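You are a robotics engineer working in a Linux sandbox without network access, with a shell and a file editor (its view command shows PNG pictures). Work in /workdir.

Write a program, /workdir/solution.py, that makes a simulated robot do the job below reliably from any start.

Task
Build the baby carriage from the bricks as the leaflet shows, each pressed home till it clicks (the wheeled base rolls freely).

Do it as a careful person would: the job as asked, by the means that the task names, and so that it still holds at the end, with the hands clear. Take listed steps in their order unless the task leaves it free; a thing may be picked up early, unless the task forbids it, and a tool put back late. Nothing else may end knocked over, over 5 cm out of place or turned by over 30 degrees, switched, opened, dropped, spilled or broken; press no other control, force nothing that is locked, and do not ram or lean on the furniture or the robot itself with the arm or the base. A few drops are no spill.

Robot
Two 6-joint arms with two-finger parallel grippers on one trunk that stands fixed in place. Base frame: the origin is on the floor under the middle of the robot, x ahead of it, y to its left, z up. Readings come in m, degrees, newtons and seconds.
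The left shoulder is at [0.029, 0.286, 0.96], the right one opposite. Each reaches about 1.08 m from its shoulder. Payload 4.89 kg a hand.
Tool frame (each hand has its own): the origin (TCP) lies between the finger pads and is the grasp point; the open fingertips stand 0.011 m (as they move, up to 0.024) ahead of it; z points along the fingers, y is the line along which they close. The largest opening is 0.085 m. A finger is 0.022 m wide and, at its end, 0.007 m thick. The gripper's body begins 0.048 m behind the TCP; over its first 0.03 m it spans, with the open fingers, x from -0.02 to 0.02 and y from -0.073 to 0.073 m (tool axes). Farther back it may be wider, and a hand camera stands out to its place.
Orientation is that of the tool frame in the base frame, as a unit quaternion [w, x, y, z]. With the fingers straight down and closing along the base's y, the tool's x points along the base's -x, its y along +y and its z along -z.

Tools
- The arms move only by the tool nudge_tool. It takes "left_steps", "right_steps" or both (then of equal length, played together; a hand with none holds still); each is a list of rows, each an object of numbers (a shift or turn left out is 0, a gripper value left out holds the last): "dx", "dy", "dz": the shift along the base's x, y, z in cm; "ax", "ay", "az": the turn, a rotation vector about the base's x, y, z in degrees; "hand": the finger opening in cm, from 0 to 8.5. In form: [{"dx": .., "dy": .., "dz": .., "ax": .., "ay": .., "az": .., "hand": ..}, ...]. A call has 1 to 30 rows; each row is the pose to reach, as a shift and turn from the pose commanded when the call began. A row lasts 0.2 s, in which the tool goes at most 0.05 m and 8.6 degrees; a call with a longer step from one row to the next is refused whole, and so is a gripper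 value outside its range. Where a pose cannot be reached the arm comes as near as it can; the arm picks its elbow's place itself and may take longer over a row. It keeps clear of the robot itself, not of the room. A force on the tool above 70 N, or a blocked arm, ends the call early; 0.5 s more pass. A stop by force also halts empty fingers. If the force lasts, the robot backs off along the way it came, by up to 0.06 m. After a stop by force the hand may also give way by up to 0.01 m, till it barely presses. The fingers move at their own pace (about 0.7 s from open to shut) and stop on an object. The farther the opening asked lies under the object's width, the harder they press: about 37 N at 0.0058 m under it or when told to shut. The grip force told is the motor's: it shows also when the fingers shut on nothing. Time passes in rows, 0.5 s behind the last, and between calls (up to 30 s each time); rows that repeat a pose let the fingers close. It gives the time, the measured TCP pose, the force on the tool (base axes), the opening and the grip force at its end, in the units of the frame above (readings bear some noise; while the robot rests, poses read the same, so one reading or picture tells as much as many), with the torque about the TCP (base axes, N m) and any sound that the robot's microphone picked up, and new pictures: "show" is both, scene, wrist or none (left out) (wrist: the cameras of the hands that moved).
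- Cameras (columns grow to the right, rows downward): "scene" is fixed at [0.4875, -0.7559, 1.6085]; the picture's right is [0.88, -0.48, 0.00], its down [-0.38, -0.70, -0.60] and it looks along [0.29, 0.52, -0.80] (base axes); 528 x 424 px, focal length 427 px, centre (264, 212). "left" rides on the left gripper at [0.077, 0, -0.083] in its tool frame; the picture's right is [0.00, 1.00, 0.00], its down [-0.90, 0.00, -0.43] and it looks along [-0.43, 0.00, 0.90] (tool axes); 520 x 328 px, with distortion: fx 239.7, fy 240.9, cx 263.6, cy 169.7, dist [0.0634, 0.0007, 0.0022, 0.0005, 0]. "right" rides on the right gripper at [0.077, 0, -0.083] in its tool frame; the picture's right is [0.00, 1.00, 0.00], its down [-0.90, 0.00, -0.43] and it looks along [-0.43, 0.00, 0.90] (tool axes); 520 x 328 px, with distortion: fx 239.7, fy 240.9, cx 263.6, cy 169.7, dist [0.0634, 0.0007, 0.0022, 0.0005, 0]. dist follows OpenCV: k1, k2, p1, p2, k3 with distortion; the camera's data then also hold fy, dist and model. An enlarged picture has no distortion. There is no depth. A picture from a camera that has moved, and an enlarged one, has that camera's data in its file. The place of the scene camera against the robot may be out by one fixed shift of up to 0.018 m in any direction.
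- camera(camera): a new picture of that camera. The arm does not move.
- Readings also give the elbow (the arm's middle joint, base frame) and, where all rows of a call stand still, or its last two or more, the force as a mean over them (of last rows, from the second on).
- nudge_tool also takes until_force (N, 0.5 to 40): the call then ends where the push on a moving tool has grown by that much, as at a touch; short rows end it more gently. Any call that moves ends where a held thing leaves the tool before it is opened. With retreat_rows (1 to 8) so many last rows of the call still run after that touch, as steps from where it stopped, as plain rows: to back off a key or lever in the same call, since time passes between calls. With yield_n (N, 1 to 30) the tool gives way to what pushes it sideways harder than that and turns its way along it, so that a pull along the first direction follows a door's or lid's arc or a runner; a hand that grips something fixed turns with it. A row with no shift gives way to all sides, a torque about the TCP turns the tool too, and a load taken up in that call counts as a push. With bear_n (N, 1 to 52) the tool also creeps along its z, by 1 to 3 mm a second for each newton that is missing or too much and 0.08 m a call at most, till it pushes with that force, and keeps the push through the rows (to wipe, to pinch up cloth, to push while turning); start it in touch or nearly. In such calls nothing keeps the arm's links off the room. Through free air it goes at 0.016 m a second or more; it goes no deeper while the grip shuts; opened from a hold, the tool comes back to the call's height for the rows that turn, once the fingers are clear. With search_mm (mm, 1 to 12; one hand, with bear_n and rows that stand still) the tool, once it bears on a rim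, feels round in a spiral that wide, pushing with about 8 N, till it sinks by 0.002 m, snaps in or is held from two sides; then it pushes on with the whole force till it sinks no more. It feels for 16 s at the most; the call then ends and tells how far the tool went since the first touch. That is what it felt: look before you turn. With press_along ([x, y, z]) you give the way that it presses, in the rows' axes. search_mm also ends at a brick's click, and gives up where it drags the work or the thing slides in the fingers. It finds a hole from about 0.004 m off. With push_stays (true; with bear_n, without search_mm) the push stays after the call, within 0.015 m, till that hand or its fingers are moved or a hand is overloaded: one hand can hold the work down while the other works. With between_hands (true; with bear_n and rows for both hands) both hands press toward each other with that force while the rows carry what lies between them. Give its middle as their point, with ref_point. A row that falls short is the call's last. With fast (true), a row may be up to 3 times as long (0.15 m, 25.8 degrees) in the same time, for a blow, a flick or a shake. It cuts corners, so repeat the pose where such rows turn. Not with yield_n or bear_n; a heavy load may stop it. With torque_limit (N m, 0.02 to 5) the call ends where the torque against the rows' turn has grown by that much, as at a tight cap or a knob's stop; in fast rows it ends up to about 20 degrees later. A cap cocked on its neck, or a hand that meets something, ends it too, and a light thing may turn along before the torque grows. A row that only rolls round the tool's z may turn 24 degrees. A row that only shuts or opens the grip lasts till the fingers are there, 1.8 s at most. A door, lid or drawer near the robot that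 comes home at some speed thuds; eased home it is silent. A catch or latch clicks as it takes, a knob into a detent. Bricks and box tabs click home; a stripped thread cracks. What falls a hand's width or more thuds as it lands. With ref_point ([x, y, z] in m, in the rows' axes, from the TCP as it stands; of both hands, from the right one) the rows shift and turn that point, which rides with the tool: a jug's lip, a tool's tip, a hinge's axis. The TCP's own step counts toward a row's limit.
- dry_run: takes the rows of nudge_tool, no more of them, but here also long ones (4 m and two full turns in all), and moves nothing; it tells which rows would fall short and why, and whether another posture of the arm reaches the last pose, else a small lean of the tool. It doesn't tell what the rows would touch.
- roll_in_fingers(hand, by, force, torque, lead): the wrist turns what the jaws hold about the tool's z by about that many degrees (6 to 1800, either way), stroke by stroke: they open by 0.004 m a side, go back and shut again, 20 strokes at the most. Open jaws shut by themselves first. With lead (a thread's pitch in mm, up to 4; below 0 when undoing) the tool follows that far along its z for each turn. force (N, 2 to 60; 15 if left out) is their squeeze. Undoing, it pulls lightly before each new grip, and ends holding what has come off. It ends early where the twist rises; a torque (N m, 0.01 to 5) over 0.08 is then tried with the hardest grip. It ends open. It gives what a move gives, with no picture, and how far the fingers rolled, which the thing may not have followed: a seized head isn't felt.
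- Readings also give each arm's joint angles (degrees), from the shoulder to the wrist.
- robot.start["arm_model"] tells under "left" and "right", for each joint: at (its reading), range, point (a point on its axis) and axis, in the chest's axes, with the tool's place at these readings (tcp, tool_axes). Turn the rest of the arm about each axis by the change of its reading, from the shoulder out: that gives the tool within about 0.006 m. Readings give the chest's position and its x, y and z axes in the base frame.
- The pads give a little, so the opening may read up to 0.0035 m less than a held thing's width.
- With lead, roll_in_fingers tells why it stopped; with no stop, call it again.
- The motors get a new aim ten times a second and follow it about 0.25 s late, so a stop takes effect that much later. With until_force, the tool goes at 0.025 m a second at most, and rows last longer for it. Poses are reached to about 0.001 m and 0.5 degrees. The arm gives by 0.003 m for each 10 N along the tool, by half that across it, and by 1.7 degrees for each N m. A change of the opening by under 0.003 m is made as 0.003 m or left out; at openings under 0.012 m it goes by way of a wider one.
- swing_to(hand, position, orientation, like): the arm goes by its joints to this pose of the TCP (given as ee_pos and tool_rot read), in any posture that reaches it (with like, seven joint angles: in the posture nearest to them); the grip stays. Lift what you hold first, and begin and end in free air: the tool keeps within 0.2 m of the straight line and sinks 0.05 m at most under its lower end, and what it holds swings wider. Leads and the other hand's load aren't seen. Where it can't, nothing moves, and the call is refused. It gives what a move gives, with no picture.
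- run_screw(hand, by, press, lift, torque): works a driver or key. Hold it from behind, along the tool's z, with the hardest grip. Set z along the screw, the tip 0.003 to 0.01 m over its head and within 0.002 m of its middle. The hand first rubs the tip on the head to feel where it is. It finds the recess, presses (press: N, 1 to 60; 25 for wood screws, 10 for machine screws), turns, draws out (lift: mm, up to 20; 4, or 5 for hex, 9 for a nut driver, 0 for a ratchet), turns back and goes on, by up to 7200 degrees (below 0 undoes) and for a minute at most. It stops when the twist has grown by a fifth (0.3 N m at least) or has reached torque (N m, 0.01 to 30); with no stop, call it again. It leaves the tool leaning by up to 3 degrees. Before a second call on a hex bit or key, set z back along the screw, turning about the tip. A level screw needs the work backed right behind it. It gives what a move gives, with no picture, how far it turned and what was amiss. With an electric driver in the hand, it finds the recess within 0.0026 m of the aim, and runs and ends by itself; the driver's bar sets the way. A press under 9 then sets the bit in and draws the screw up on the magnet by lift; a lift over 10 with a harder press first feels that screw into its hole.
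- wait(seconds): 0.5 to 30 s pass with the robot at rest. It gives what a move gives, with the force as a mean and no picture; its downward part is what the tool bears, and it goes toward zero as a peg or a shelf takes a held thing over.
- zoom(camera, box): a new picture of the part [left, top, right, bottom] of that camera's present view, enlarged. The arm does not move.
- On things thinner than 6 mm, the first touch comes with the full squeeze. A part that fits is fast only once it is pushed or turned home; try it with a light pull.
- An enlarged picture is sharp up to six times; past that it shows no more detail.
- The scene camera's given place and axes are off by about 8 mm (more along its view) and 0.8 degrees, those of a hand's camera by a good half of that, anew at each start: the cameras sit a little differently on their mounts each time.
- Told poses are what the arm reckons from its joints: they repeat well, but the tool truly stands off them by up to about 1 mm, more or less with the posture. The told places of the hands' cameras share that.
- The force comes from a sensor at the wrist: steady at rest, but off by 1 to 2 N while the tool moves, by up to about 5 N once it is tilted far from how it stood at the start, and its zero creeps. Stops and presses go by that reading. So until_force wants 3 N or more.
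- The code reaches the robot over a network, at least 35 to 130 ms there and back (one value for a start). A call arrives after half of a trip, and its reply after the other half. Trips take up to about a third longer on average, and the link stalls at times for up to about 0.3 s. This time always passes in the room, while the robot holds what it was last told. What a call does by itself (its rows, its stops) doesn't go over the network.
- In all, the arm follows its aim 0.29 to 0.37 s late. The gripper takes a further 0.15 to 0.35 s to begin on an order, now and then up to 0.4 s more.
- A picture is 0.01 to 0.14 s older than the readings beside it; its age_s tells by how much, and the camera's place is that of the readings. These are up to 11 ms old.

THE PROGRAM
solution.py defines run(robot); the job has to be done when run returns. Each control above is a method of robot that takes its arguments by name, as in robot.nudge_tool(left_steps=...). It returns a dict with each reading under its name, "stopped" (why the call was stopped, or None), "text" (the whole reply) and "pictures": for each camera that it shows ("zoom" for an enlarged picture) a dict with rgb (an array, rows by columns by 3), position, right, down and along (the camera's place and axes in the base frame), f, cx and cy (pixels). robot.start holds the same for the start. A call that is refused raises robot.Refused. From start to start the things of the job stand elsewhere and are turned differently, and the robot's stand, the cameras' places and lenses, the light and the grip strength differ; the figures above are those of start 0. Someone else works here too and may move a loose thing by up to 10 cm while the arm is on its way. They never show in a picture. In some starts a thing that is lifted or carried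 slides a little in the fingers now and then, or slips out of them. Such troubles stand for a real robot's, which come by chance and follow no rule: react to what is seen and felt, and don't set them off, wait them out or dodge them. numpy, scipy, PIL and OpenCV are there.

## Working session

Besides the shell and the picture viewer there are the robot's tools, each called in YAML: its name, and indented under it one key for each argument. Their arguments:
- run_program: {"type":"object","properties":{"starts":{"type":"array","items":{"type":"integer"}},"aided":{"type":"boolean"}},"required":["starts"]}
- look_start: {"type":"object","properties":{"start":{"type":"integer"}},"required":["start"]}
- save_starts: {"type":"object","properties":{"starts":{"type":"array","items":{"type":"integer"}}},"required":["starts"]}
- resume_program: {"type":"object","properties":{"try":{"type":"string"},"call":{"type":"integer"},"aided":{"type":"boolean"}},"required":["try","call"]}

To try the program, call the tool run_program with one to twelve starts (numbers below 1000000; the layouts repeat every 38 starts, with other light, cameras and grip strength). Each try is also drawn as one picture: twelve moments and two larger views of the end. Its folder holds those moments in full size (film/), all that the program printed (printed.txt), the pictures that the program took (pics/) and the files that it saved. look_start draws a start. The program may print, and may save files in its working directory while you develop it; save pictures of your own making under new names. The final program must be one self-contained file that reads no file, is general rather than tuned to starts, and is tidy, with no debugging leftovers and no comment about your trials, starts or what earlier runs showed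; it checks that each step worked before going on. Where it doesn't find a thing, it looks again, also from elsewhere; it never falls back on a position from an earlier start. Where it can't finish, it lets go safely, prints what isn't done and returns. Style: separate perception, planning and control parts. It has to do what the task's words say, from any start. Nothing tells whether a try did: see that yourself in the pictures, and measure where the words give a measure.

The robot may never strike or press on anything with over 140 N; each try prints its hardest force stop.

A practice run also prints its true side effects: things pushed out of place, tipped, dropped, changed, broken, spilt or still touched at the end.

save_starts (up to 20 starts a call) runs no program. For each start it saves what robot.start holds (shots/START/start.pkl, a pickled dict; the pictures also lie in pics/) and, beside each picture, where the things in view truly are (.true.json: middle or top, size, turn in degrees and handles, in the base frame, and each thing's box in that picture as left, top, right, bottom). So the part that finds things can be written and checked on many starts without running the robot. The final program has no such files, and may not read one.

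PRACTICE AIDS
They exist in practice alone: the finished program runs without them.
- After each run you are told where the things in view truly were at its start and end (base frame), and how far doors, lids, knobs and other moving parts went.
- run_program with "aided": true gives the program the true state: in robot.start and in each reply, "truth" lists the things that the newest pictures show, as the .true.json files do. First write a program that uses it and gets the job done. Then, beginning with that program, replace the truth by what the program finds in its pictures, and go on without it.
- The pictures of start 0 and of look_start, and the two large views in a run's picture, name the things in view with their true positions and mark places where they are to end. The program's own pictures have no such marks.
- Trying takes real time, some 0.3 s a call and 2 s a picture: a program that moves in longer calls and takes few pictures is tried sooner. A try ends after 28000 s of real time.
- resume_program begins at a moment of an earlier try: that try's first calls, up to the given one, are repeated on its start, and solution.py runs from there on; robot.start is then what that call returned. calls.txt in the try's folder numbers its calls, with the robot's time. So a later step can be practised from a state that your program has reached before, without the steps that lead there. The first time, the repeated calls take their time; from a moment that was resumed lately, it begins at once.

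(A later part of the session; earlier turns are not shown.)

View /workdir/dev/v.png

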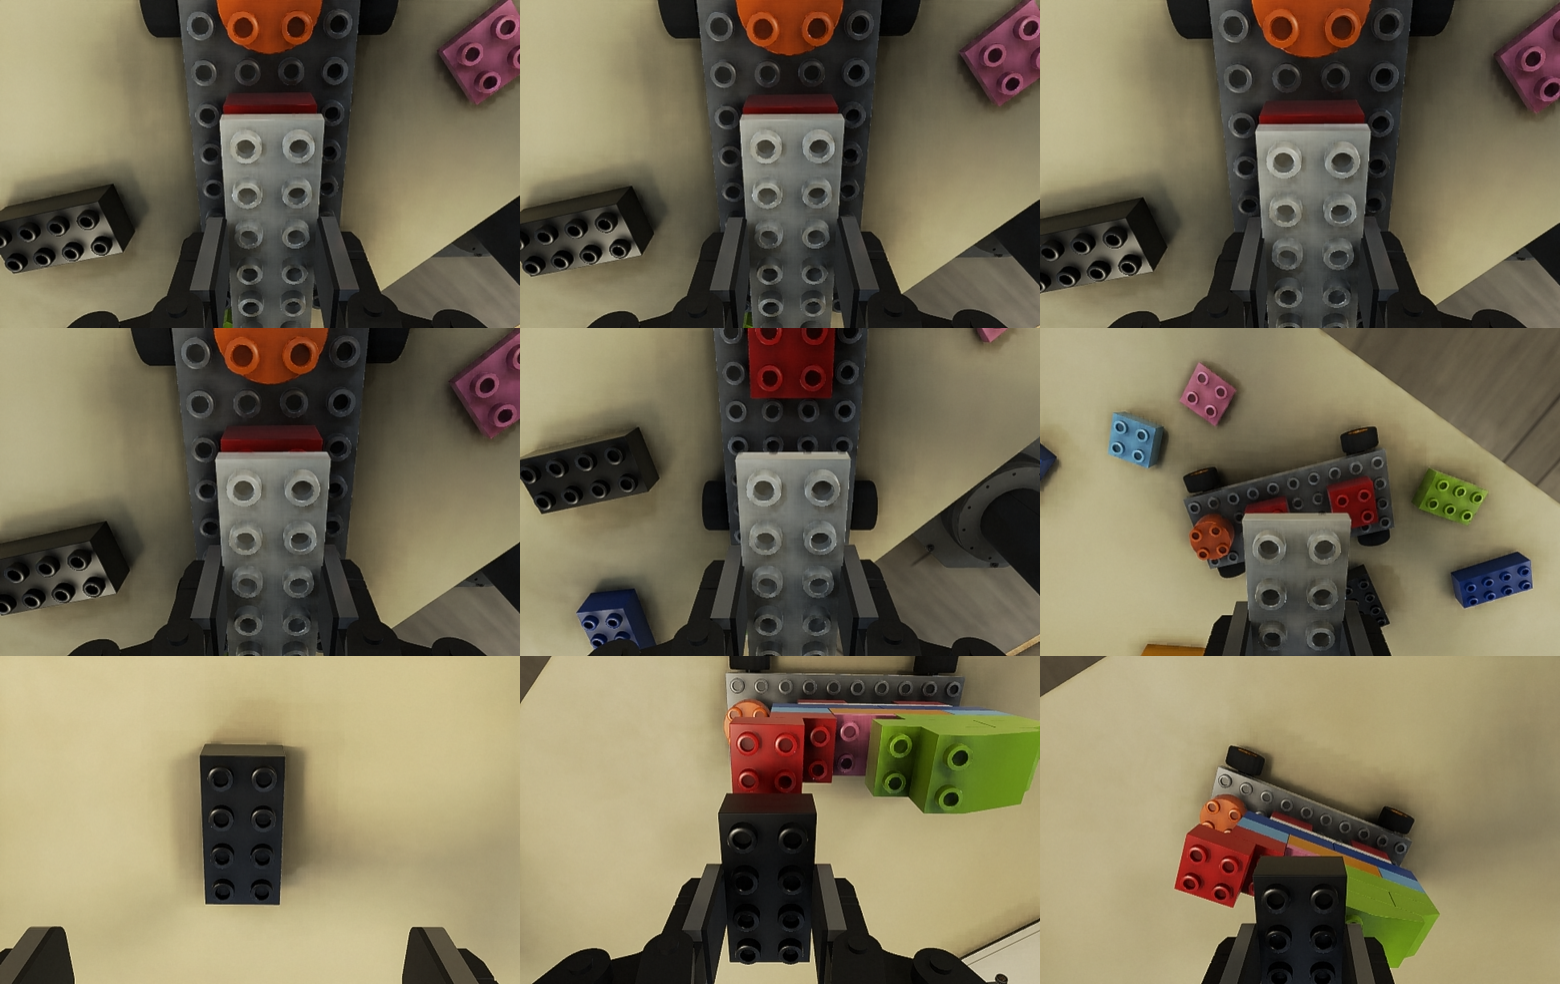

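```bash
cd /workdir && wc -l src/*.py && grep -n "LEAST_AGREEMENT\|FAINTNESS_OF_BLACK" src/*.py && cat dev/ed.py && cat dev/build.py
```

```text
   157 src/a_head.py
   266 src/b_model.py
   219 src/c_fit.py
   410 src/d_find.py
   138 src/d_stray.py
   103 src/e_reach.py
   572 src/f_plan.py
   115 src/g_arm.py
   614 src/h_job.py
  2594 total
src/d_find.py:20:LEAST_AGREEMENT = 0.5
src/d_find.py:22:FAINTNESS_OF_BLACK = 0.09
src/d_find.py:211:    allowance = FAINTNESS_OF_BLACK if kind.colour == "black" else 0.0
src/d_find.py:212:    if (score < LEAST_AGREEMENT - allowance or stud_score < LEAST_STUD_AGREEMENT - allowance
src/d_find.py:296:    if max(slid_score, firm_score) < LEAST_AGREEMENT:
src/d_find.py:341:    return pose if len(frame.points) > 100 and agreement(view, frame, pose) > LEAST_AGREEMENT else None
src/h_job.py:525:        return slot_agreement(view, built, slot, base) > LEAST_AGREEMENT
def sub(p,a,b,n=1):
    s=open(p).read(); assert s.count(a)>=1,(p,a); open(p,'w').write(s.replace(a,b) if n==0 else s.replace(a,b,n))
def between(p,a,b,new):
    s=open(p).read(); i=s.index(a); j=s.index(b,i) if b else len(s); open(p,'w').write(s[:i]+new+s[j:])
A,B,C,D,E_,F,G,H=['/workdir/src/'+n for n in 'a_head.py b_model.py c_fit.py d_find.py e_reach.py f_plan.py g_arm.py h_job.py'.split()]
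import glob,sys
src=''.join(open(f).read() for f in sorted(glob.glob('/workdir/src/*.py')))
src=src.rstrip('\n')+'\n'
open('/workdir/dev/sol.py','w').write(src)
if len(sys.argv)>1:
    extra=''.join('\n\n'+open(f).read() for f in sys.argv[1:] if f!='final')
    open('/workdir/solution.py','w').write(src+extra)
```

```bash
cd /workdir && cat src/h_job.py
```

```text
# =============================================================================
# Control: the job
# =============================================================================

PARKED = (0.62, 0.5, 1.0)
SURVEY_ROWS = ((0.67, 0), (0.81, 0), (0.88, 15))
SURVEY_BOXES = ((0, 0, 325, 205), (195, 0, 520, 205))
WORK_BOX = (80, 52, 440, 279)
TOUCH_FORCE = 4.0
HARD_PRESS = 40.0
PRESS_STRETCHES = (10 * MM,) + 9 * (4 * MM,)
DEEPEST_PRESS = 12 * MM
SURVEY_SHIFTS = (0.0, -0.1, 0.1)
ATTEMPTS = 10


def all_of(views):
    """The views of a survey in one list."""
    return [view for side in SIDES for view in views[side]]


class Builder:
    def __init__(self, robot):
        self.arms = {side: Arm(robot, side) for side in SIDES}
        self.scene = Scene()
        self.working = None  # the arm that is at work
        self.held = None  # the part in its hand, posed in the tool frame
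        self.origin = None  # where that part came from
        self.focus = None  # the place on the table that the work last dealt with

    @property
    def joints(self):
        """How many parts are home, by ear."""
        return sum(arm.joints for arm in self.arms.values())

    # --- moving about ---------------------------------------------------------

    def use(self, side):
        """The arm of this side, once the other is out of its way."""
        if self.working and self.working.side != side:
            self.park()
        self.working = self.arms[side]
        return self.working

    def park(self):
        self.travel(tool_pose(np.multiply(PARKED, (1, SIDES[self.working.side], 1))))
        self.working = None

    def travel(self, goal, opening=None):
        arm = self.working
        load = self.held.boxes if self.held else []
        waypoints = route(arm.side, arm.aim, goal, max(arm.opening, opening or 0), load, self.scene)
        if waypoints is None:
            raise Trouble("no clear way for the arm")
        if not arm.follow(waypoints, opening):
            self.focus = (arm.pose[:3, 3] + 0.06 * (waypoints[0] - arm.pose)[:3, 3]
                          / max(flat_distance(waypoints[0], arm.pose), 0.06))
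            self.check_grip()
            raise Trouble(arm.stopped)

    # --- getting to know the scene --------------------------------------------

    def survey(self, shift=0.0):
        """Pictures of the whole table, by side."""
        views = {}
        for side in SIDES:
            arm, views[side] = self.use(side), []
            for x, tilt in SURVEY_ROWS:
                self.travel(tool_pose((x - abs(shift) / 3, SIDES[side] * (0.33 + shift), 1.05), 0, tilt), FULL_OPENING)
                views[side] += [arm.zoom(box) for box in SURVEY_BOXES]
        return views

    def calibrate(self, side, views):
        """Finds how the hand's camera sits from one brick seen from many sides; returns the sightings."""
        arm, scene = self.use(side), self.scene
        parts = best_readings([part for view in views[:4] for part in sight_parts(
            view, scene.wanted_kinds(), scene.table, scene.screens(), height_known=False)])
        for mark in calibration_marks(side, parts):
            sightings = []
            for pose in calibration_poses(side, mark):
                self.travel(pose)
                view = arm.look(mark.boxes[0].grown(25 * MM).corners())
                part = same_part(mark, sight_parts(view, [mark.kind], mark.pose[2, 3], height_known=False), 25 * MM)
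                if part:
                    sightings.append((view, part.pose))
            while len(sightings) >= LEAST_SIGHTINGS:
                mount, pose, misfits = solve_mount(mark.kind, sightings)
                if misfits.max() < 2 * MM:
                    arm.mount, scene.table = mount, pose[2, 3]
                    return mark.kind, sightings
                del sightings[misfits.argmax()]
        raise Trouble("the camera could not be checked")

    def feel_table(self, side):
        arm = self.use(side)
        spot = touch_spot(side, self.scene)
        if spot is None:
            return None
        self.travel(backed_off(spot, fingertip(0) + 40 * MM), 20 * MM)
        arm.follow([backed_off(spot, fingertip(0) + 10 * MM)], until_force=TOUCH_FORCE)
        touched = arm.sink(20 * MM, TOUCH_FORCE)
        height = arm.pose[2, 3] - fingertip(arm.opening)
        arm.rise(40 * MM)
        return height if touched and abs(height - self.scene.table) < 8 * MM else None

    def map_scene(self, views):
        """Notes the parts that a survey shows."""
        scene = self.scene
        if not scene.built:
            scene.note_base(find_base(views, scene.table, scene.leaflet_screens()))
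        wanted = [slot.kind for slot in scene.still_to_build()]
        readings = best_readings([part for view in views for part in sight_loose(view, scene)]
                                 + [Part(part.kind, part.pose) for part in scene.loose])
        scene.loose = [part for kind in scene.wanted_kinds()
                       for part in [part for part in readings if part.kind is kind][:wanted.count(kind)]]

    def get_ready(self):
        """Finds the leaflet and the parts, checks the cameras and feels how high the table is."""
        scene = self.scene
        views = self.survey()
        far_views = [view for side in SIDES for view in views[side][-2:]]
        scene.leaflet = find_leaflet(far_views, scene.table)
        sightings = {side: self.calibrate(side, views[side]) for side in reversed(SIDES)}
        for side in SIDES:
            for view in views[side]:
                view.mount = self.arms[side].mount
        self.map_scene(all_of(views))
        if len(scene.loose) < len(LEAFLET_STEPS) / 2:
            raise Trouble("too few parts are to be seen")
        scene.mark_ground()
        heights = []
        for side in SIDES:
            height = self.feel_table(side)
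            if height is not None:
                self.arms[side].mount = solve_mount(*sightings[side], height)[0]
                heights.append(height)
        scene.set_table(float(np.mean(heights)) if heights else scene.table)
        scene.leaflet = find_leaflet(far_views, scene.table)
        self.take_stock(all_of(views))

    def look_around(self, point):
        """Looks down on a point of the table from well above, notes what stands about it and returns the view."""
        scene, point = self.scene, np.r_[point[:2], self.scene.table]
        if not (self.held or self.working and reaches(self.working.side, overview_pose(self.working.side, point))):
            self.use(nearer_side(point))
        arm = self.working
        self.travel(overview_pose(arm.side, point), None if self.held else FULL_OPENING)
        view = arm.look(point + np.array(level_shifts(0.13, 0.13)))
        held = [box.grown(5 * MM).moved(arm.pose) for box in (self.held.boxes if self.held else [])]
        if scene.base is None:
            scene.note_base(find_base([view], scene.table, scene.leaflet_screens()))
        elif view.inside(view.project(scene.base[:3, 3]), 30):
            scene.note_base(search_carriage(view, scene.built, scene.base, [box.planes() for box in held]))
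        update_loose(view, scene, [box.corners() for box in held])
        return view

    def find_stray(self, kind, views):
        """Looks from all round at the patches in these views that may be a missing part; returns it, or None."""
        scene, reach = self.scene, kind.length / 2 + 35 * MM
        for spot in stray_spots(views, kind, scene)[:3]:
            arm, close_views = self.use(nearer_side(spot)), []
            for pose in poses_round(arm.side, spot, scene):
                self.travel(pose, FULL_OPENING)
                close_views.append(arm.look(spot + np.array(level_shifts(reach, reach))))
            part = len(close_views) > 1 and StrayFit(close_views, kind, scene).find(spot)
            if part and part.evidence > LEAST_STRAY_SCORE:
                return part
        return None

    def take_stock(self, views=()):
        """Looks from one place after another till every part is found, and stands up those that have fallen."""
        scene, shifts = self.scene, list(SURVEY_SHIFTS)
        for _ in range(12):
            scene.strays = []
            if not scene.missing():
                return
            print("looking for:", ", ".join(kind.name for kind in scene.missing()))
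            stray = next(filter(None, (self.find_stray(kind, views) for kind in scene.missing())), None)
            if stray and stands(stray.pose, scene.table):
                scene.note(stray)
            elif stray:
                self.stand_up(stray)
                views = [self.look_around(self.focus)]
            elif shifts:
                views = all_of(self.survey(shifts.pop(0)))
                self.map_scene(views)
            else:
                return

    # --- handling parts -------------------------------------------------------

    def look_closely(self, grip):
        """Looks at the part from above the grip and returns the grip, corrected."""
        arm, scene, part = self.use(grip.side), self.scene, grip.part
        pose = inspection_pose(grip, scene)
        if pose is None:
            raise Trouble(f"no clear sight of the {part.kind.name}")
        self.focus = part.centre
        self.travel(pose, FULL_OPENING)
        view = arm.look(part.boxes[0].grown(np.array([35, 45, 0]) * MM).corners())
        if part.kind is BASE:
            scene.forget(part)
            scene.note_base(find_base([view], scene.table))
        update_loose(view, scene)
        seen = same_part(part, scene.loose + scene.members()[:1], 12 * MM)
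        if seen is None or seen is part:
            raise Trouble(f"the {part.kind.name} is not where it was")
        grip = fitted_grip(grip.side, seen, grip.hold, grip.width, scene.obstacles(without=seen), room=0.5 * MM)
        if grip is None:
            raise Trouble(f"no room to take the {part.kind.name}")
        return grip

    def close_on(self, grip):
        """Brings the fingers down beside the part and shuts them on it."""
        arm = self.use(grip.side)
        self.focus = grip.part.centre
        arm.set_fingers(grip.opening)
        self.travel(grip.above(35 * MM))
        arrived = arm.follow([grip.tool], until_force=TOUCH_FORCE + 2)
        if arrived:
            arm.set_fingers(0)
        if not (arrived and -3.5 * MM < arm.opening - grip.width < 2 * MM):
            arm.set_fingers(grip.opening)
            arm.follow([grip.above(40 * MM)])
            raise Trouble(f"the fingers did not close on the {grip.part.kind.name}")

    def take(self, grip):
        try:
            self.close_on(grip)
        finally:
            self.scene.forget(grip.part)
        arm = self.working
        self.held, self.origin = Part(grip.part.kind, inverse(arm.pose) @ grip.part.pose), grip.part.pose
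        self.held.pose[1, 3] -= self.held.boxes[0].pose[1, 3]
        arm.rise(40 * MM)
        self.check_grip()

    def check_grip(self):
        """Notices when the held part has slipped out."""
        if self.held and self.working.empty:
            kind, self.held = self.held.kind, None
            raise Trouble(f"the {kind.name} slipped out of the fingers")

    def check_held(self, view):
        pose = find_held(view, self.held.kind, view.tool @ self.held.pose, self.scene.carriage_solids())
        if pose is None:
            raise Trouble(f"the {self.held.kind.name} is not in the fingers as it should be")
        self.held.pose = inverse(view.tool) @ pose

    def let_go(self):
        arm = self.working
        arm.set_fingers(min(arm.opening + 10 * MM, FULL_OPENING))
        self.held = None
        arm.rise(35 * MM)

    def put_down(self, goal):
        """Sets the held part down on the table; tells whether the place was free."""
        arm, kind = self.working, self.held.kind
        self.travel(shifted(goal @ inverse(self.held.pose), (0, 0, 35 * MM)))
        if lean_of(goal) < 3:
            with contextlib.suppress(Trouble):
                self.check_held(arm.zoom(WORK_BOX))
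        self.focus, tool = goal[:3, 3], goal @ inverse(self.held.pose)
        in_free_air = arm.follow([shifted(tool, (0, 0, 4 * MM))], until_force=TOUCH_FORCE + 2)
        self.check_grip()
        if in_free_air:
            arm.sink(16 * MM, TOUCH_FORCE)
        elif arm.pose[2, 3] > tool[2, 3] + 6 * MM:
            arm.rise(30 * MM)
            return False
        self.let_go()
        if lean_of(goal) < 3:
            self.scene.note(Part(kind, goal))
        return True

    def free_hand(self):
        """Sets down whatever the working hand still holds, if possible where it came from."""
        arm, scene = self.working, self.scene
        if not self.held:
            return
        part = Part(self.held.kind, arm.pose @ self.held.pose)
        grip = Grip(arm.side, part, inverse(self.held.pose), arm.opening, arm.opening)
        for goal in itertools.islice(resting_places(grip, self.origin, scene), 4):
            if self.put_down(goal):
                return
        raise Trouble(f"no place to set down the {part.kind.name}")

    def move(self, part, goals):
        """Carries an upright part to the first of these poses that it can be brought to."""
        plan = plan_move(part, goals, self.scene)
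        if plan is None:
            self.make_way(part)
            raise Trouble(f"the {part.kind.name} was hard to get at")
        print(f"moving the {part.kind.name}")
        self.take(self.look_closely(plan[0]))
        if not self.put_down(plan[1]):
            self.free_hand()
            self.focus = plan[1][:3, 3]
            raise Trouble(f"something lies where the {part.kind.name} was to go")

    def stand_up(self, part):
        """Takes a part that has fallen and sets it down as nearly upright as one grip allows."""
        scene = self.scene
        scene.strays = [part]
        grip = min(righting_grips(part, scene.obstacles(without=part), scene.table), key=righting_cost, default=None)
        if grip is None:
            self.make_way(part)
        else:
            print(f"standing up the {part.kind.name}")
            self.take(grip)
            scene.strays = [part]  # its old place stays barred, for it may have lain on something
            self.free_hand()

    def make_way(self, part):
        """Makes a part easy to take: draws it aside with the shut fingers, or else shifts the carriage."""
        scene = self.scene
        plan = plan_drag(part, scene)
        if plan:
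            self.drag(part, *plan)
        elif part.kind is BASE:
            raise Trouble("no way to get at the base")
        else:
            self.shift_carriage(lambda base: easy_to_take(
                part, scene.clutter(part) + carriage_boxes(base, scene.built), scene.table))
            self.focus = part.centre

    def drag(self, part, side, tool, shift):
        print(f"drawing the {part.kind.name} aside")
        arm = self.use(side)
        arm.set_fingers(0)
        self.travel(shifted(tool, (0, 0, 30 * MM)))
        if arm.follow([shifted(tool, (0, 0, 3 * MM))], until_force=TOUCH_FORCE):
            arm.sink(12 * MM, TOUCH_FORCE)
        arm.rise(-1.5 * MM)
        arm.follow([shifted(arm.aim, shift)], stride=5 * MM, until_force=12)
        arm.rise(30 * MM)
        self.scene.forget(part)
        self.focus = part.centre + shift

    def shift_carriage(self, serves):
        """Slides the carriage, barely lifted, to the nearest pose that serves."""
        scene = self.scene
        self.look_around(scene.base[:3, 3])
        plan = plan_shift(scene, serves)
        if plan is None:
            raise Trouble("no way to shift the carriage")
        print("shifting the carriage")
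        grip, goal = plan
        self.close_on(grip)
        arm = self.working
        hold = inverse(scene.base) @ arm.pose
        arm.rise(3 * MM)
        arm.follow([shifted(goal @ hold, (0, 0, 3 * MM))], stride=5 * MM, until_force=8)
        arm.sink(6 * MM, TOUCH_FORCE)
        scene.note_base(arm.pose @ inverse(hold))
        arm.set_fingers(grip.opening)
        arm.rise(35 * MM)
        self.look_around(scene.base[:3, 3])

    def prepare_site(self):
        """Puts the base where an arm can build the whole carriage on it."""
        scene = self.scene
        if scene.base is None:
            raise Trouble("the base is not to be seen")
        site = next(good_sites(scene), None)
        if site is None:
            raise Trouble("no place to build at")
        if site is scene.base:
            return
        for _ in LEAFLET_STEPS:
            for part in in_the_way(site, scene)[:1]:
                self.move(part, free_spots(part, scene, site))
        self.look_around(site[:3, 3])
        if in_the_way(site, scene):
            raise Trouble("something new lies on the building site")
        self.move(Part(BASE, scene.base), [site, site @ level_pose(0, 0, 0, 180)])
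        if abs(wrap(yaw_of(scene.base) - yaw_of(site))) > 90:
            scene.base = scene.base @ level_pose(0, 0, 0, 180)

    # --- building -------------------------------------------------------------

    def find_parts(self, kind):
        """The loose parts of this kind.  If none shows anywhere, the carriage is shifted to see what it hides."""
        scene = self.scene
        if not any(part.kind is kind for part in scene.loose):
            self.take_stock()
        parts = [part for part in scene.loose if part.kind is kind]
        if not parts:
            self.focus = before = scene.base[:3, 3]
            self.shift_carriage(lambda base: abs((base[:3, 3] - before) @ scene.base[:3, 1]) > 0.07)
            raise Trouble(f"the {kind.name} is not to be seen")
        return parts

    def fetch(self, slot):
        """Takes a part for this slot in the hold in which it is pressed home."""
        scene = self.scene
        if not any(can_place(side, scene.base, slot, PLACING_MARGIN / 2) for side in SIDES):
            self.shift_carriage(lambda base: True)
        for _ in range(4):
            parts = self.find_parts(slot.kind)
            sides = [side for side in SIDES if can_place(side, scene.base, slot, PLACING_MARGIN / 2)]
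            grips = [grip for part in parts for side in sides
                     for grip in placing_grips(side, part, slot, scene.obstacles(without=part))]
            if grips:
                self.take(self.look_closely(min(grips, key=grip_cost)))
                return
            self.move(parts[0], free_spots(parts[0], scene, scene.base))
        raise Trouble(f"no way to take the {slot.kind.name}")

    def sight_work(self, slot, slack):
        """From one picture, the held part's pose and the pose that it has in its slot."""
        arm, scene = self.working, self.scene
        view = arm.zoom(WORK_BOX)
        self.check_held(view)
        held = view.tool @ self.held.pose
        base = find_carriage(view, scene.built, scene.base, slack, slot.kind.wireframe.moved(held).solids,
                             may_have_moved=slack >= PITCH / 2)
        if base is None:
            raise Trouble("the carriage is not where it was")
        scene.note_base(base)
        return held, nearest_turn(slot.kind, base @ slot.pose, held)

    def check_hold(self, slot):
        if not holds_well(slot, self.held, self.working.opening):
            raise Trouble(f"the {slot.kind.name} has slid in the fingers")

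    def approach(self, slot):
        """Brings the held part to just over its slot, looking at the bare slot on the way."""
        arm, scene = self.working, self.scene
        aside = 2 * MM * sum(np.sign(slot.column - other.column) for other in scene.built if slot.abuts(other))
        self.travel(approach_pose(arm.side, scene.base, slot))
        self.focus = scene.base[:3, 3]
        _, seat = self.sight_work(slot, PITCH / 2)
        self.check_hold(slot)
        tool = shifted(seat, (0, 0, STUD_HEIGHT + 3 * MM) + aside * scene.base[:3, 0]) @ inverse(self.held.pose)
        if not (arm.follow([shifted(tool, (0, 0, arm.aim[2, 3] - tool[2, 3]))])
                and arm.follow([tool], until_force=TOUCH_FORCE + 1)):
            raise Trouble(f"the {slot.kind.name} met something on its way down")

    def line_up(self, slot, bias):
        """Sets the held part right over its studs, by sight, but for a small `bias` in the slot's frame."""
        arm = self.working
        for _ in range(5):
            held, seat = self.sight_work(slot, 4 * MM)
            self.check_hold(slot)
            goal = seat @ level_pose(*bias, STUD_HEIGHT + 1.2 * MM)
            if lined_up(slot.kind, held, goal):
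                return
            tool = goal @ inverse(self.held.pose)
            arm.level_with(tool)  # first, so as not to come down on the edge of a neighbour
            for _ in range(5):
                if not arm.follow([tool], stride=8 * MM):
                    raise Trouble(arm.stopped)
                if lined_up(slot.kind, arm.pose @ self.held.pose, goal):
                    return
                tool = shifted(tool, (goal - arm.pose @ self.held.pose)[:3, 3] / 2)

    def press(self, force):
        """Presses down, a stretch at a time, till it clicks or takes this force; tells whether it clicked."""
        arm = self.working
        joints, unloaded, top = self.joints, arm.force[2], arm.pose[2, 3]
        for stretch in PRESS_STRETCHES:
            if (not arm.rise(-stretch, stride=2 * MM) or self.joints > joints
                    or arm.force[2] - unloaded > force or top - arm.pose[2, 3] > DEEPEST_PRESS):
                break
        arm.level_with(arm.pose)
        return self.joints > joints

    def offset_from_seat(self, slot):
        """The held part's pose in the frame of its slot, by sight, or None."""
        try:
            held, seat = self.sight_work(slot, 4 * MM)
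        except Trouble:
            return None
        return inverse(seat) @ held

    def press_home(self, slot):
        """Presses the held part into its slot and lets go of it."""
        arm, bias = self.working, np.zeros(2)
        for attempt in range(5):
            self.approach(slot)
            self.line_up(slot, bias)
            clicked = self.press(pressing_force(slot) + 1.5 * attempt)
            if not clicked:
                offset = self.offset_from_seat(slot)
                if offset is not None and (offset[2, 3] < STUD_HEIGHT - 1 * MM or np.hypot(*offset[:2, 3]) < 0.4 * MM):
                    clicked = self.press(HARD_PRESS)
            if not clicked:
                arm.rise(4 * MM)
                self.check_grip()
                offset = self.offset_from_seat(slot)
                if offset is not None and offset[2, 3] > STUD_HEIGHT + 1 * MM:
                    bias -= np.clip(offset[:2, 3], -1 * MM, 1 * MM) / 4
                    continue
                arm.sink(8 * MM, TOUCH_FORCE + 4)
            self.let_go()
            return
        raise Trouble(f"the {slot.kind.name} does not go onto its studs")

    def thumb_home(self, slot):
        """Presses on the part in this slot with the shut fingertips, if they can get at it."""
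        plan = plan_thumb(self.scene, slot)
        if plan is None:
            return
        print(f"pressing again on the {slot.kind.name}")
        side, tool = plan
        arm = self.use(side)
        self.travel(backed_off(tool, 25 * MM))
        arm.set_fingers(0)
        if arm.follow([backed_off(tool, 7 * MM)], until_force=TOUCH_FORCE):
            self.press(HARD_PRESS)
        arm.rise(35 * MM)

    def shows_in_place(self, slot):
        """Whether the hand's camera shows the part of this slot on the carriage."""
        arm, scene = self.working, self.scene
        built = scene.built + [slot]
        view = arm.zoom(WORK_BOX)
        base = find_carriage(view, built, scene.base, 5 * MM)
        if base is None:
            return False
        scene.note_base(base)
        return slot_agreement(view, built, slot, base) > LEAST_AGREEMENT

    def make_room(self, slot):
        """Moves away the parts that the carriage is about to grow over."""
        scene = self.scene
        for _ in range(len(overshadowed(scene, slot))):
            for part in overshadowed(scene, slot):
                spots = free_spots(part, scene, scene.base)
                if plan_move(part, spots, scene):
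                    self.move(part, spots)
                    break

    def add(self, slot):
        self.make_room(slot)
        self.fetch(slot)
        joints = self.joints
        self.press_home(slot)
        if self.joints <= joints:
            self.thumb_home(slot)
        if not (self.shows_in_place(slot) or self.joints > joints):
            raise Trouble(f"the {slot.kind.name} is not in its slot")
        self.scene.built.append(slot)

    def secure(self):
        """Presses on the parts, the latest first, for as long as one has popped loose and not clicked again."""
        for slot in reversed(self.scene.built):
            if self.joints < len(self.scene.built):
                self.thumb_home(slot)

    # --- the whole job --------------------------------------------------------

    def recover(self, thorough):
        """Empties the hand and finds out anew where things are."""
        views = []
        if self.held and self.working.empty:
            self.held = None
        if self.focus is not None and not (self.held and self.held.kind is BASE):
            views = [self.look_around(self.focus)]
        self.free_hand()
        if thorough:
            views = all_of(self.survey())
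            self.map_scene(views)
        self.take_stock(views)

    def persist(self, step, *arguments):
        """Does a step; after any trouble it looks again and starts the step anew."""
        for attempt in range(ATTEMPTS):
            try:
                if attempt and self.scene.ground is not None:
                    self.recover(thorough=attempt % 3 == 0)
                step(*arguments)
                return
            except SETBACKS as trouble:
                print("trouble:", trouble)
        raise Trouble("too many tries")

    def build(self):
        self.persist(self.get_ready)
        self.persist(self.prepare_site)
        for slot in LEAFLET_STEPS:
            self.persist(self.add, slot)
            self.persist(self.secure)

    def left_undone(self):
        left = [f"step {slot.step}: {slot.kind.name}" for slot in self.scene.still_to_build()]
        loose = len(self.scene.built) - self.joints
        return left + [f"{loose} of the joints did not click"] if loose > 0 else left

    def stand_clear(self):
        """Sets down what the hand may still hold and takes the arm out of the way."""
        with contextlib.suppress(*SETBACKS):
            self.free_hand()
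        with contextlib.suppress(*SETBACKS):
            if self.held:
                self.working.sink(0.3, TOUCH_FORCE + 2, stride=5 * MM)
                self.let_go()
            if self.working:
                self.park()


def run(robot):
    builder = Builder(robot)
    try:
        builder.build()
    except Trouble as trouble:
        print("giving up:", trouble)
    finally:
        builder.stand_clear()
    left = builder.left_undone()
    print("not done: " + "; ".join(left) if left else "the carriage is built")
```

```bash
cd /workdir && sed -n 1,40p src/d_find.py && sed -n 195,345p src/d_find.py
```

```text
# =============================================================================
# Perception: finding parts and the leaflet
# =============================================================================

# The stretch of (redness, blueness) that each colour covers, with the table's colour at zero.
HUES = {
    "table": ((-0.008, 0.000), (0.015, -0.040)),
    "neutral": ((-0.020, 0.026), (-0.040, 0.070)),
    "green": ((-0.060, -0.080), (-0.150, -0.220)),
    "yellow": ((0.050, -0.100), (0.150, -0.270)),
    "orange": ((0.085, -0.075), (0.350, -0.250)),
    "red": ((0.085, -0.030), (0.600, -0.200)),
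    "pink": ((0.060, 0.045), (0.200, 0.005)),
    "sky": ((-0.090, 0.080), (-0.150, 0.180)),
    "blue": ((-0.070, 0.170), (-0.140, 0.330)),
}
CHART_STEP = 2 * MM
LEAST_AGREEMENT = 0.5
LEAST_STUD_AGREEMENT = 0.36
FAINTNESS_OF_BLACK = 0.09
GRID_STEPS = [(columns, rows) for columns in range(-6, 7) for rows in range(-2, 3)
              if abs(columns) <= 1 or rows == 0]


@dataclass(eq=False)
class Part:
    kind: Kind
    pose: np.ndarray
    evidence: float = 0.0

    @property
    def centre(self):
        return transform(self.pose, self.kind.middle)

    @property
    def corners(self):
        return transform(self.pose, self.kind.corners)



def lock_part(view, kind, rough, height_known=True):
    """The part near a rough pose, with the evidence for it, or None."""
    yaws = span(9, 1.5) if kind.length > 1.7 * kind.width else np.arange(0, kind.symmetry, 5)
    poses = poses_about(rough, level_shifts(6 * MM, 1.5 * MM), yaw_turns(yaws), kind.middle)
    pose = best_pose(view, upper_edges(kind.wireframe, rough), poses, 1.5 * MM, 200)
    frame = visible_part(view, kind.wireframe, pose)
    if len(frame.points) < 30:
        return None
    sight = (pose[:3, 3] - view.eye) / (pose[2, 3] - view.eye[2])
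    shifts = [depth * sight + shift for depth in span(0 if height_known else 12 * MM, 4 * MM)
              for shift in level_shifts(1.5 * MM, 0.75 * MM)]
    pose = best_pose(view, frame, poses_about(pose, shifts, yaw_turns((-1, 0, 1)), kind.middle), 1 * MM, 300)
    pose = refine(view, frame, pose, LEVEL if height_known else UPRIGHT)
    score, stud_score = agreement(view, frame, pose), agreement(view, frame.only(frame.on_stud), pose)
    allowance = FAINTNESS_OF_BLACK if kind.colour == "black" else 0.0
    if (score < LEAST_AGREEMENT - allowance or stud_score < LEAST_STUD_AGREEMENT - allowance
            or view.inside(view.project(transform(pose, kind.wireframe.points))).mean() < 0.6):
        return None
    return Part(kind, pose, (score - 0.4) * len(frame.points))


def mean_over(view, values, part):
    """The mean of a per-pixel map within the part's outline."""
    inside = outline_mask(view, part.corners)
    return values[inside].sum() / max(inside.sum(), 1)


def sight_parts(view, kinds, table, screens=(), height_known=True):
    """Every reading of the view as a part of one of these kinds; readings may overlap."""
    colours, free = colour_maps(view), open_ground(view, screens)
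    parts = []
    for kind in kinds:
        mask, roughs = colours[kind.colour] > 0, []
        if kind.colour in ("grey", "white", "black"):
            roughs += stud_matches(view, free, kind, table)
        if kind is not BASE:
            roughs += outline_matches(view, mask, free, kind, table)
        for rough in roughs:
            part = mean_over(view, mask, Part(kind, rough)) > 0.3 and lock_part(view, kind, rough, height_known)
            if part:
                part.evidence *= 0.5 + mean_over(view, colours[kind.colour], part) / 2
                parts.append(part)
    return parts


def overlap(first, second):
    return clearance(first.boxes[:1], second.boxes[:1]) < -6 * MM


def best_readings(parts):
    """Of readings that overlap, those with the most evidence."""
    chosen = []
    for part in sorted(parts, key=lambda part: -part.evidence):
        if not any(overlap(part, other) for other in chosen):
            chosen.append(part)
    return chosen


def find_base(views, table, screens=()):
    """The pose of the bare base, wherever these views show it, or None."""
    readings = [(view, part) for view in views for part in sight_parts(view, [BASE], table, screens)]
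    if not readings:
        return None
    view, part = max(readings, key=lambda reading: reading[1].evidence)
    return find_carriage(view, (), part.pose, 2 * MM, may_have_moved=True)


def find_leaflet(views, table):
    """The pose of the leaflet's foot, from its outline and its printed frame, or None."""
    def best(poses, frame, slack):
        scores = sum(pose_scores(view, frame, poses, slack * view.scale_at(poses[0, :3, 3])) for view in views)
        return poses[scores.argmax()], scores.max() / len(frame.points)

    outline = leaflet_wireframe()
    foot = outline.only(np.abs(outline.tangents[:, 1]) > 0.9).only(slice(None, None, 3))
    shifts = [(x, y, 0) for x in span(0.16, 4 * MM) for y in span(0.36, 0.09)]
    pose, _ = best(poses_about(level_pose(1.02, 0, table), shifts, yaw_turns(span(36, 1.5))), foot, 2 * MM)
    shifts = [x * pose[:3, 0] + y * pose[:3, 1] for x in span(21 * MM, 3 * MM) for y in span(0.18, 3 * MM)]
    pose, _ = best(poses_about(pose, shifts, yaw_turns(span(2, 1))), outline, 2 * MM)
    pose, score = best(poses_about(pose, level_shifts(12 * MM, 1.5 * MM), yaw_turns(span(1, 0.5))), outline, 1 * MM)
    return pose if score > 0.25 else None


def find_held(view, kind, expected, screens=()):
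    """The pose of the part between the fingers, which may have slid from where it is expected, or None."""
    axes = view.tool[:3, :3]

    def settle(pose):
        for _ in range(2):
            frame = visible_part(view, kind.wireframe, pose, screens)
            pose = refine(view, frame, pose, GRIPPED, axes=axes)
        return pose, agreement(view, frame, pose)

    shifts = [axes @ (x, 0, z) for x in span(10 * MM, 1 * MM) for z in span(8 * MM, 1 * MM)]
    pivot = transform(inverse(expected) @ view.tool, (0, 0, 12 * MM))
    poses = poses_about(expected, shifts, np.outer(span(18, 3), axes[:, 1]), pivot)
    in_sight = visible_part(view, kind.wireframe, expected, screens)
    slid, slid_score = settle(best_pose(view, in_sight, poses, 1 * MM, 250))
    firm, firm_score = settle(expected)
    if max(slid_score, firm_score) < LEAST_AGREEMENT:
        return None
    return slid if slid_score > firm_score + 0.06 else firm


def wheel_contrast(view, base, screens):
    """How much darker the picture is at the wheels of a base at this pose than just before and behind them."""
    def brightness(offsets):
        points = transform(base, [(x + offset * MM, 0.93 * y, WHEEL_RADIUS)
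                                  for x, y, _ in WHEELS for offset in offsets])
        pixels = view.project(points)
        x, y = pixels[view.inside(pixels) & ~hidden(points, view.eye, screens)].astype(int).T
        return view.smooth[y, x].mean() if len(x) >= len(offsets) else np.nan

    beside, at_wheels = brightness((-26, -23, -20, 20, 23, 26)), brightness((-10, -6, -2, 2, 6, 10))
    return float(np.nan_to_num((beside - at_wheels) / (beside + at_wheels + 1), nan=0.35))


def find_carriage(view, built, expected, slack, screens=(), may_have_moved=False):
    """The pose of the base with these slots filled, near where it is expected, or None.

    Its studs look alike in every row and column, so its outline and wheels tell how far it has moved.
    """
    whole = carriage_wireframe(tuple(built))

    def lock(rough, slack):
        frame = visible_part(view, whole, rough, screens)
        if len(frame.points) < 100:
            return rough
        poses = poses_about(rough, level_shifts(slack, 1 * MM), yaw_turns(span(slack / MM * 0.7, 1)))
        return refine(view, frame, best_pose(view, frame, poses, 1 * MM), LEVEL)

    def evidence(base):
        frame = visible_part(view, whole, base, screens)
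        return ((agreement(view, frame, base) - 0.45) * len(frame.points)
                + 200 * wheel_contrast(view, base, tuple(screens) + view.hand_solids()))

    pose = lock(expected, slack)
    for _ in range(4 * may_have_moved):
        rival = max((pose @ level_pose(columns * PITCH, rows * PITCH, 0) for columns, rows in GRID_STEPS), key=evidence)
        if evidence(rival) < evidence(pose) + 25:
            break
        pose = lock(rival, 3 * MM)
    frame = visible_part(view, whole, pose, screens)
    pose = refine(view, frame, pose, FREE)
    return pose if len(frame.points) > 100 and agreement(view, frame, pose) > LEAST_AGREEMENT else None


def slot_agreement(view, built, slot, base):
    """How well the view shows the part of this slot, one of those built, in its place."""
```

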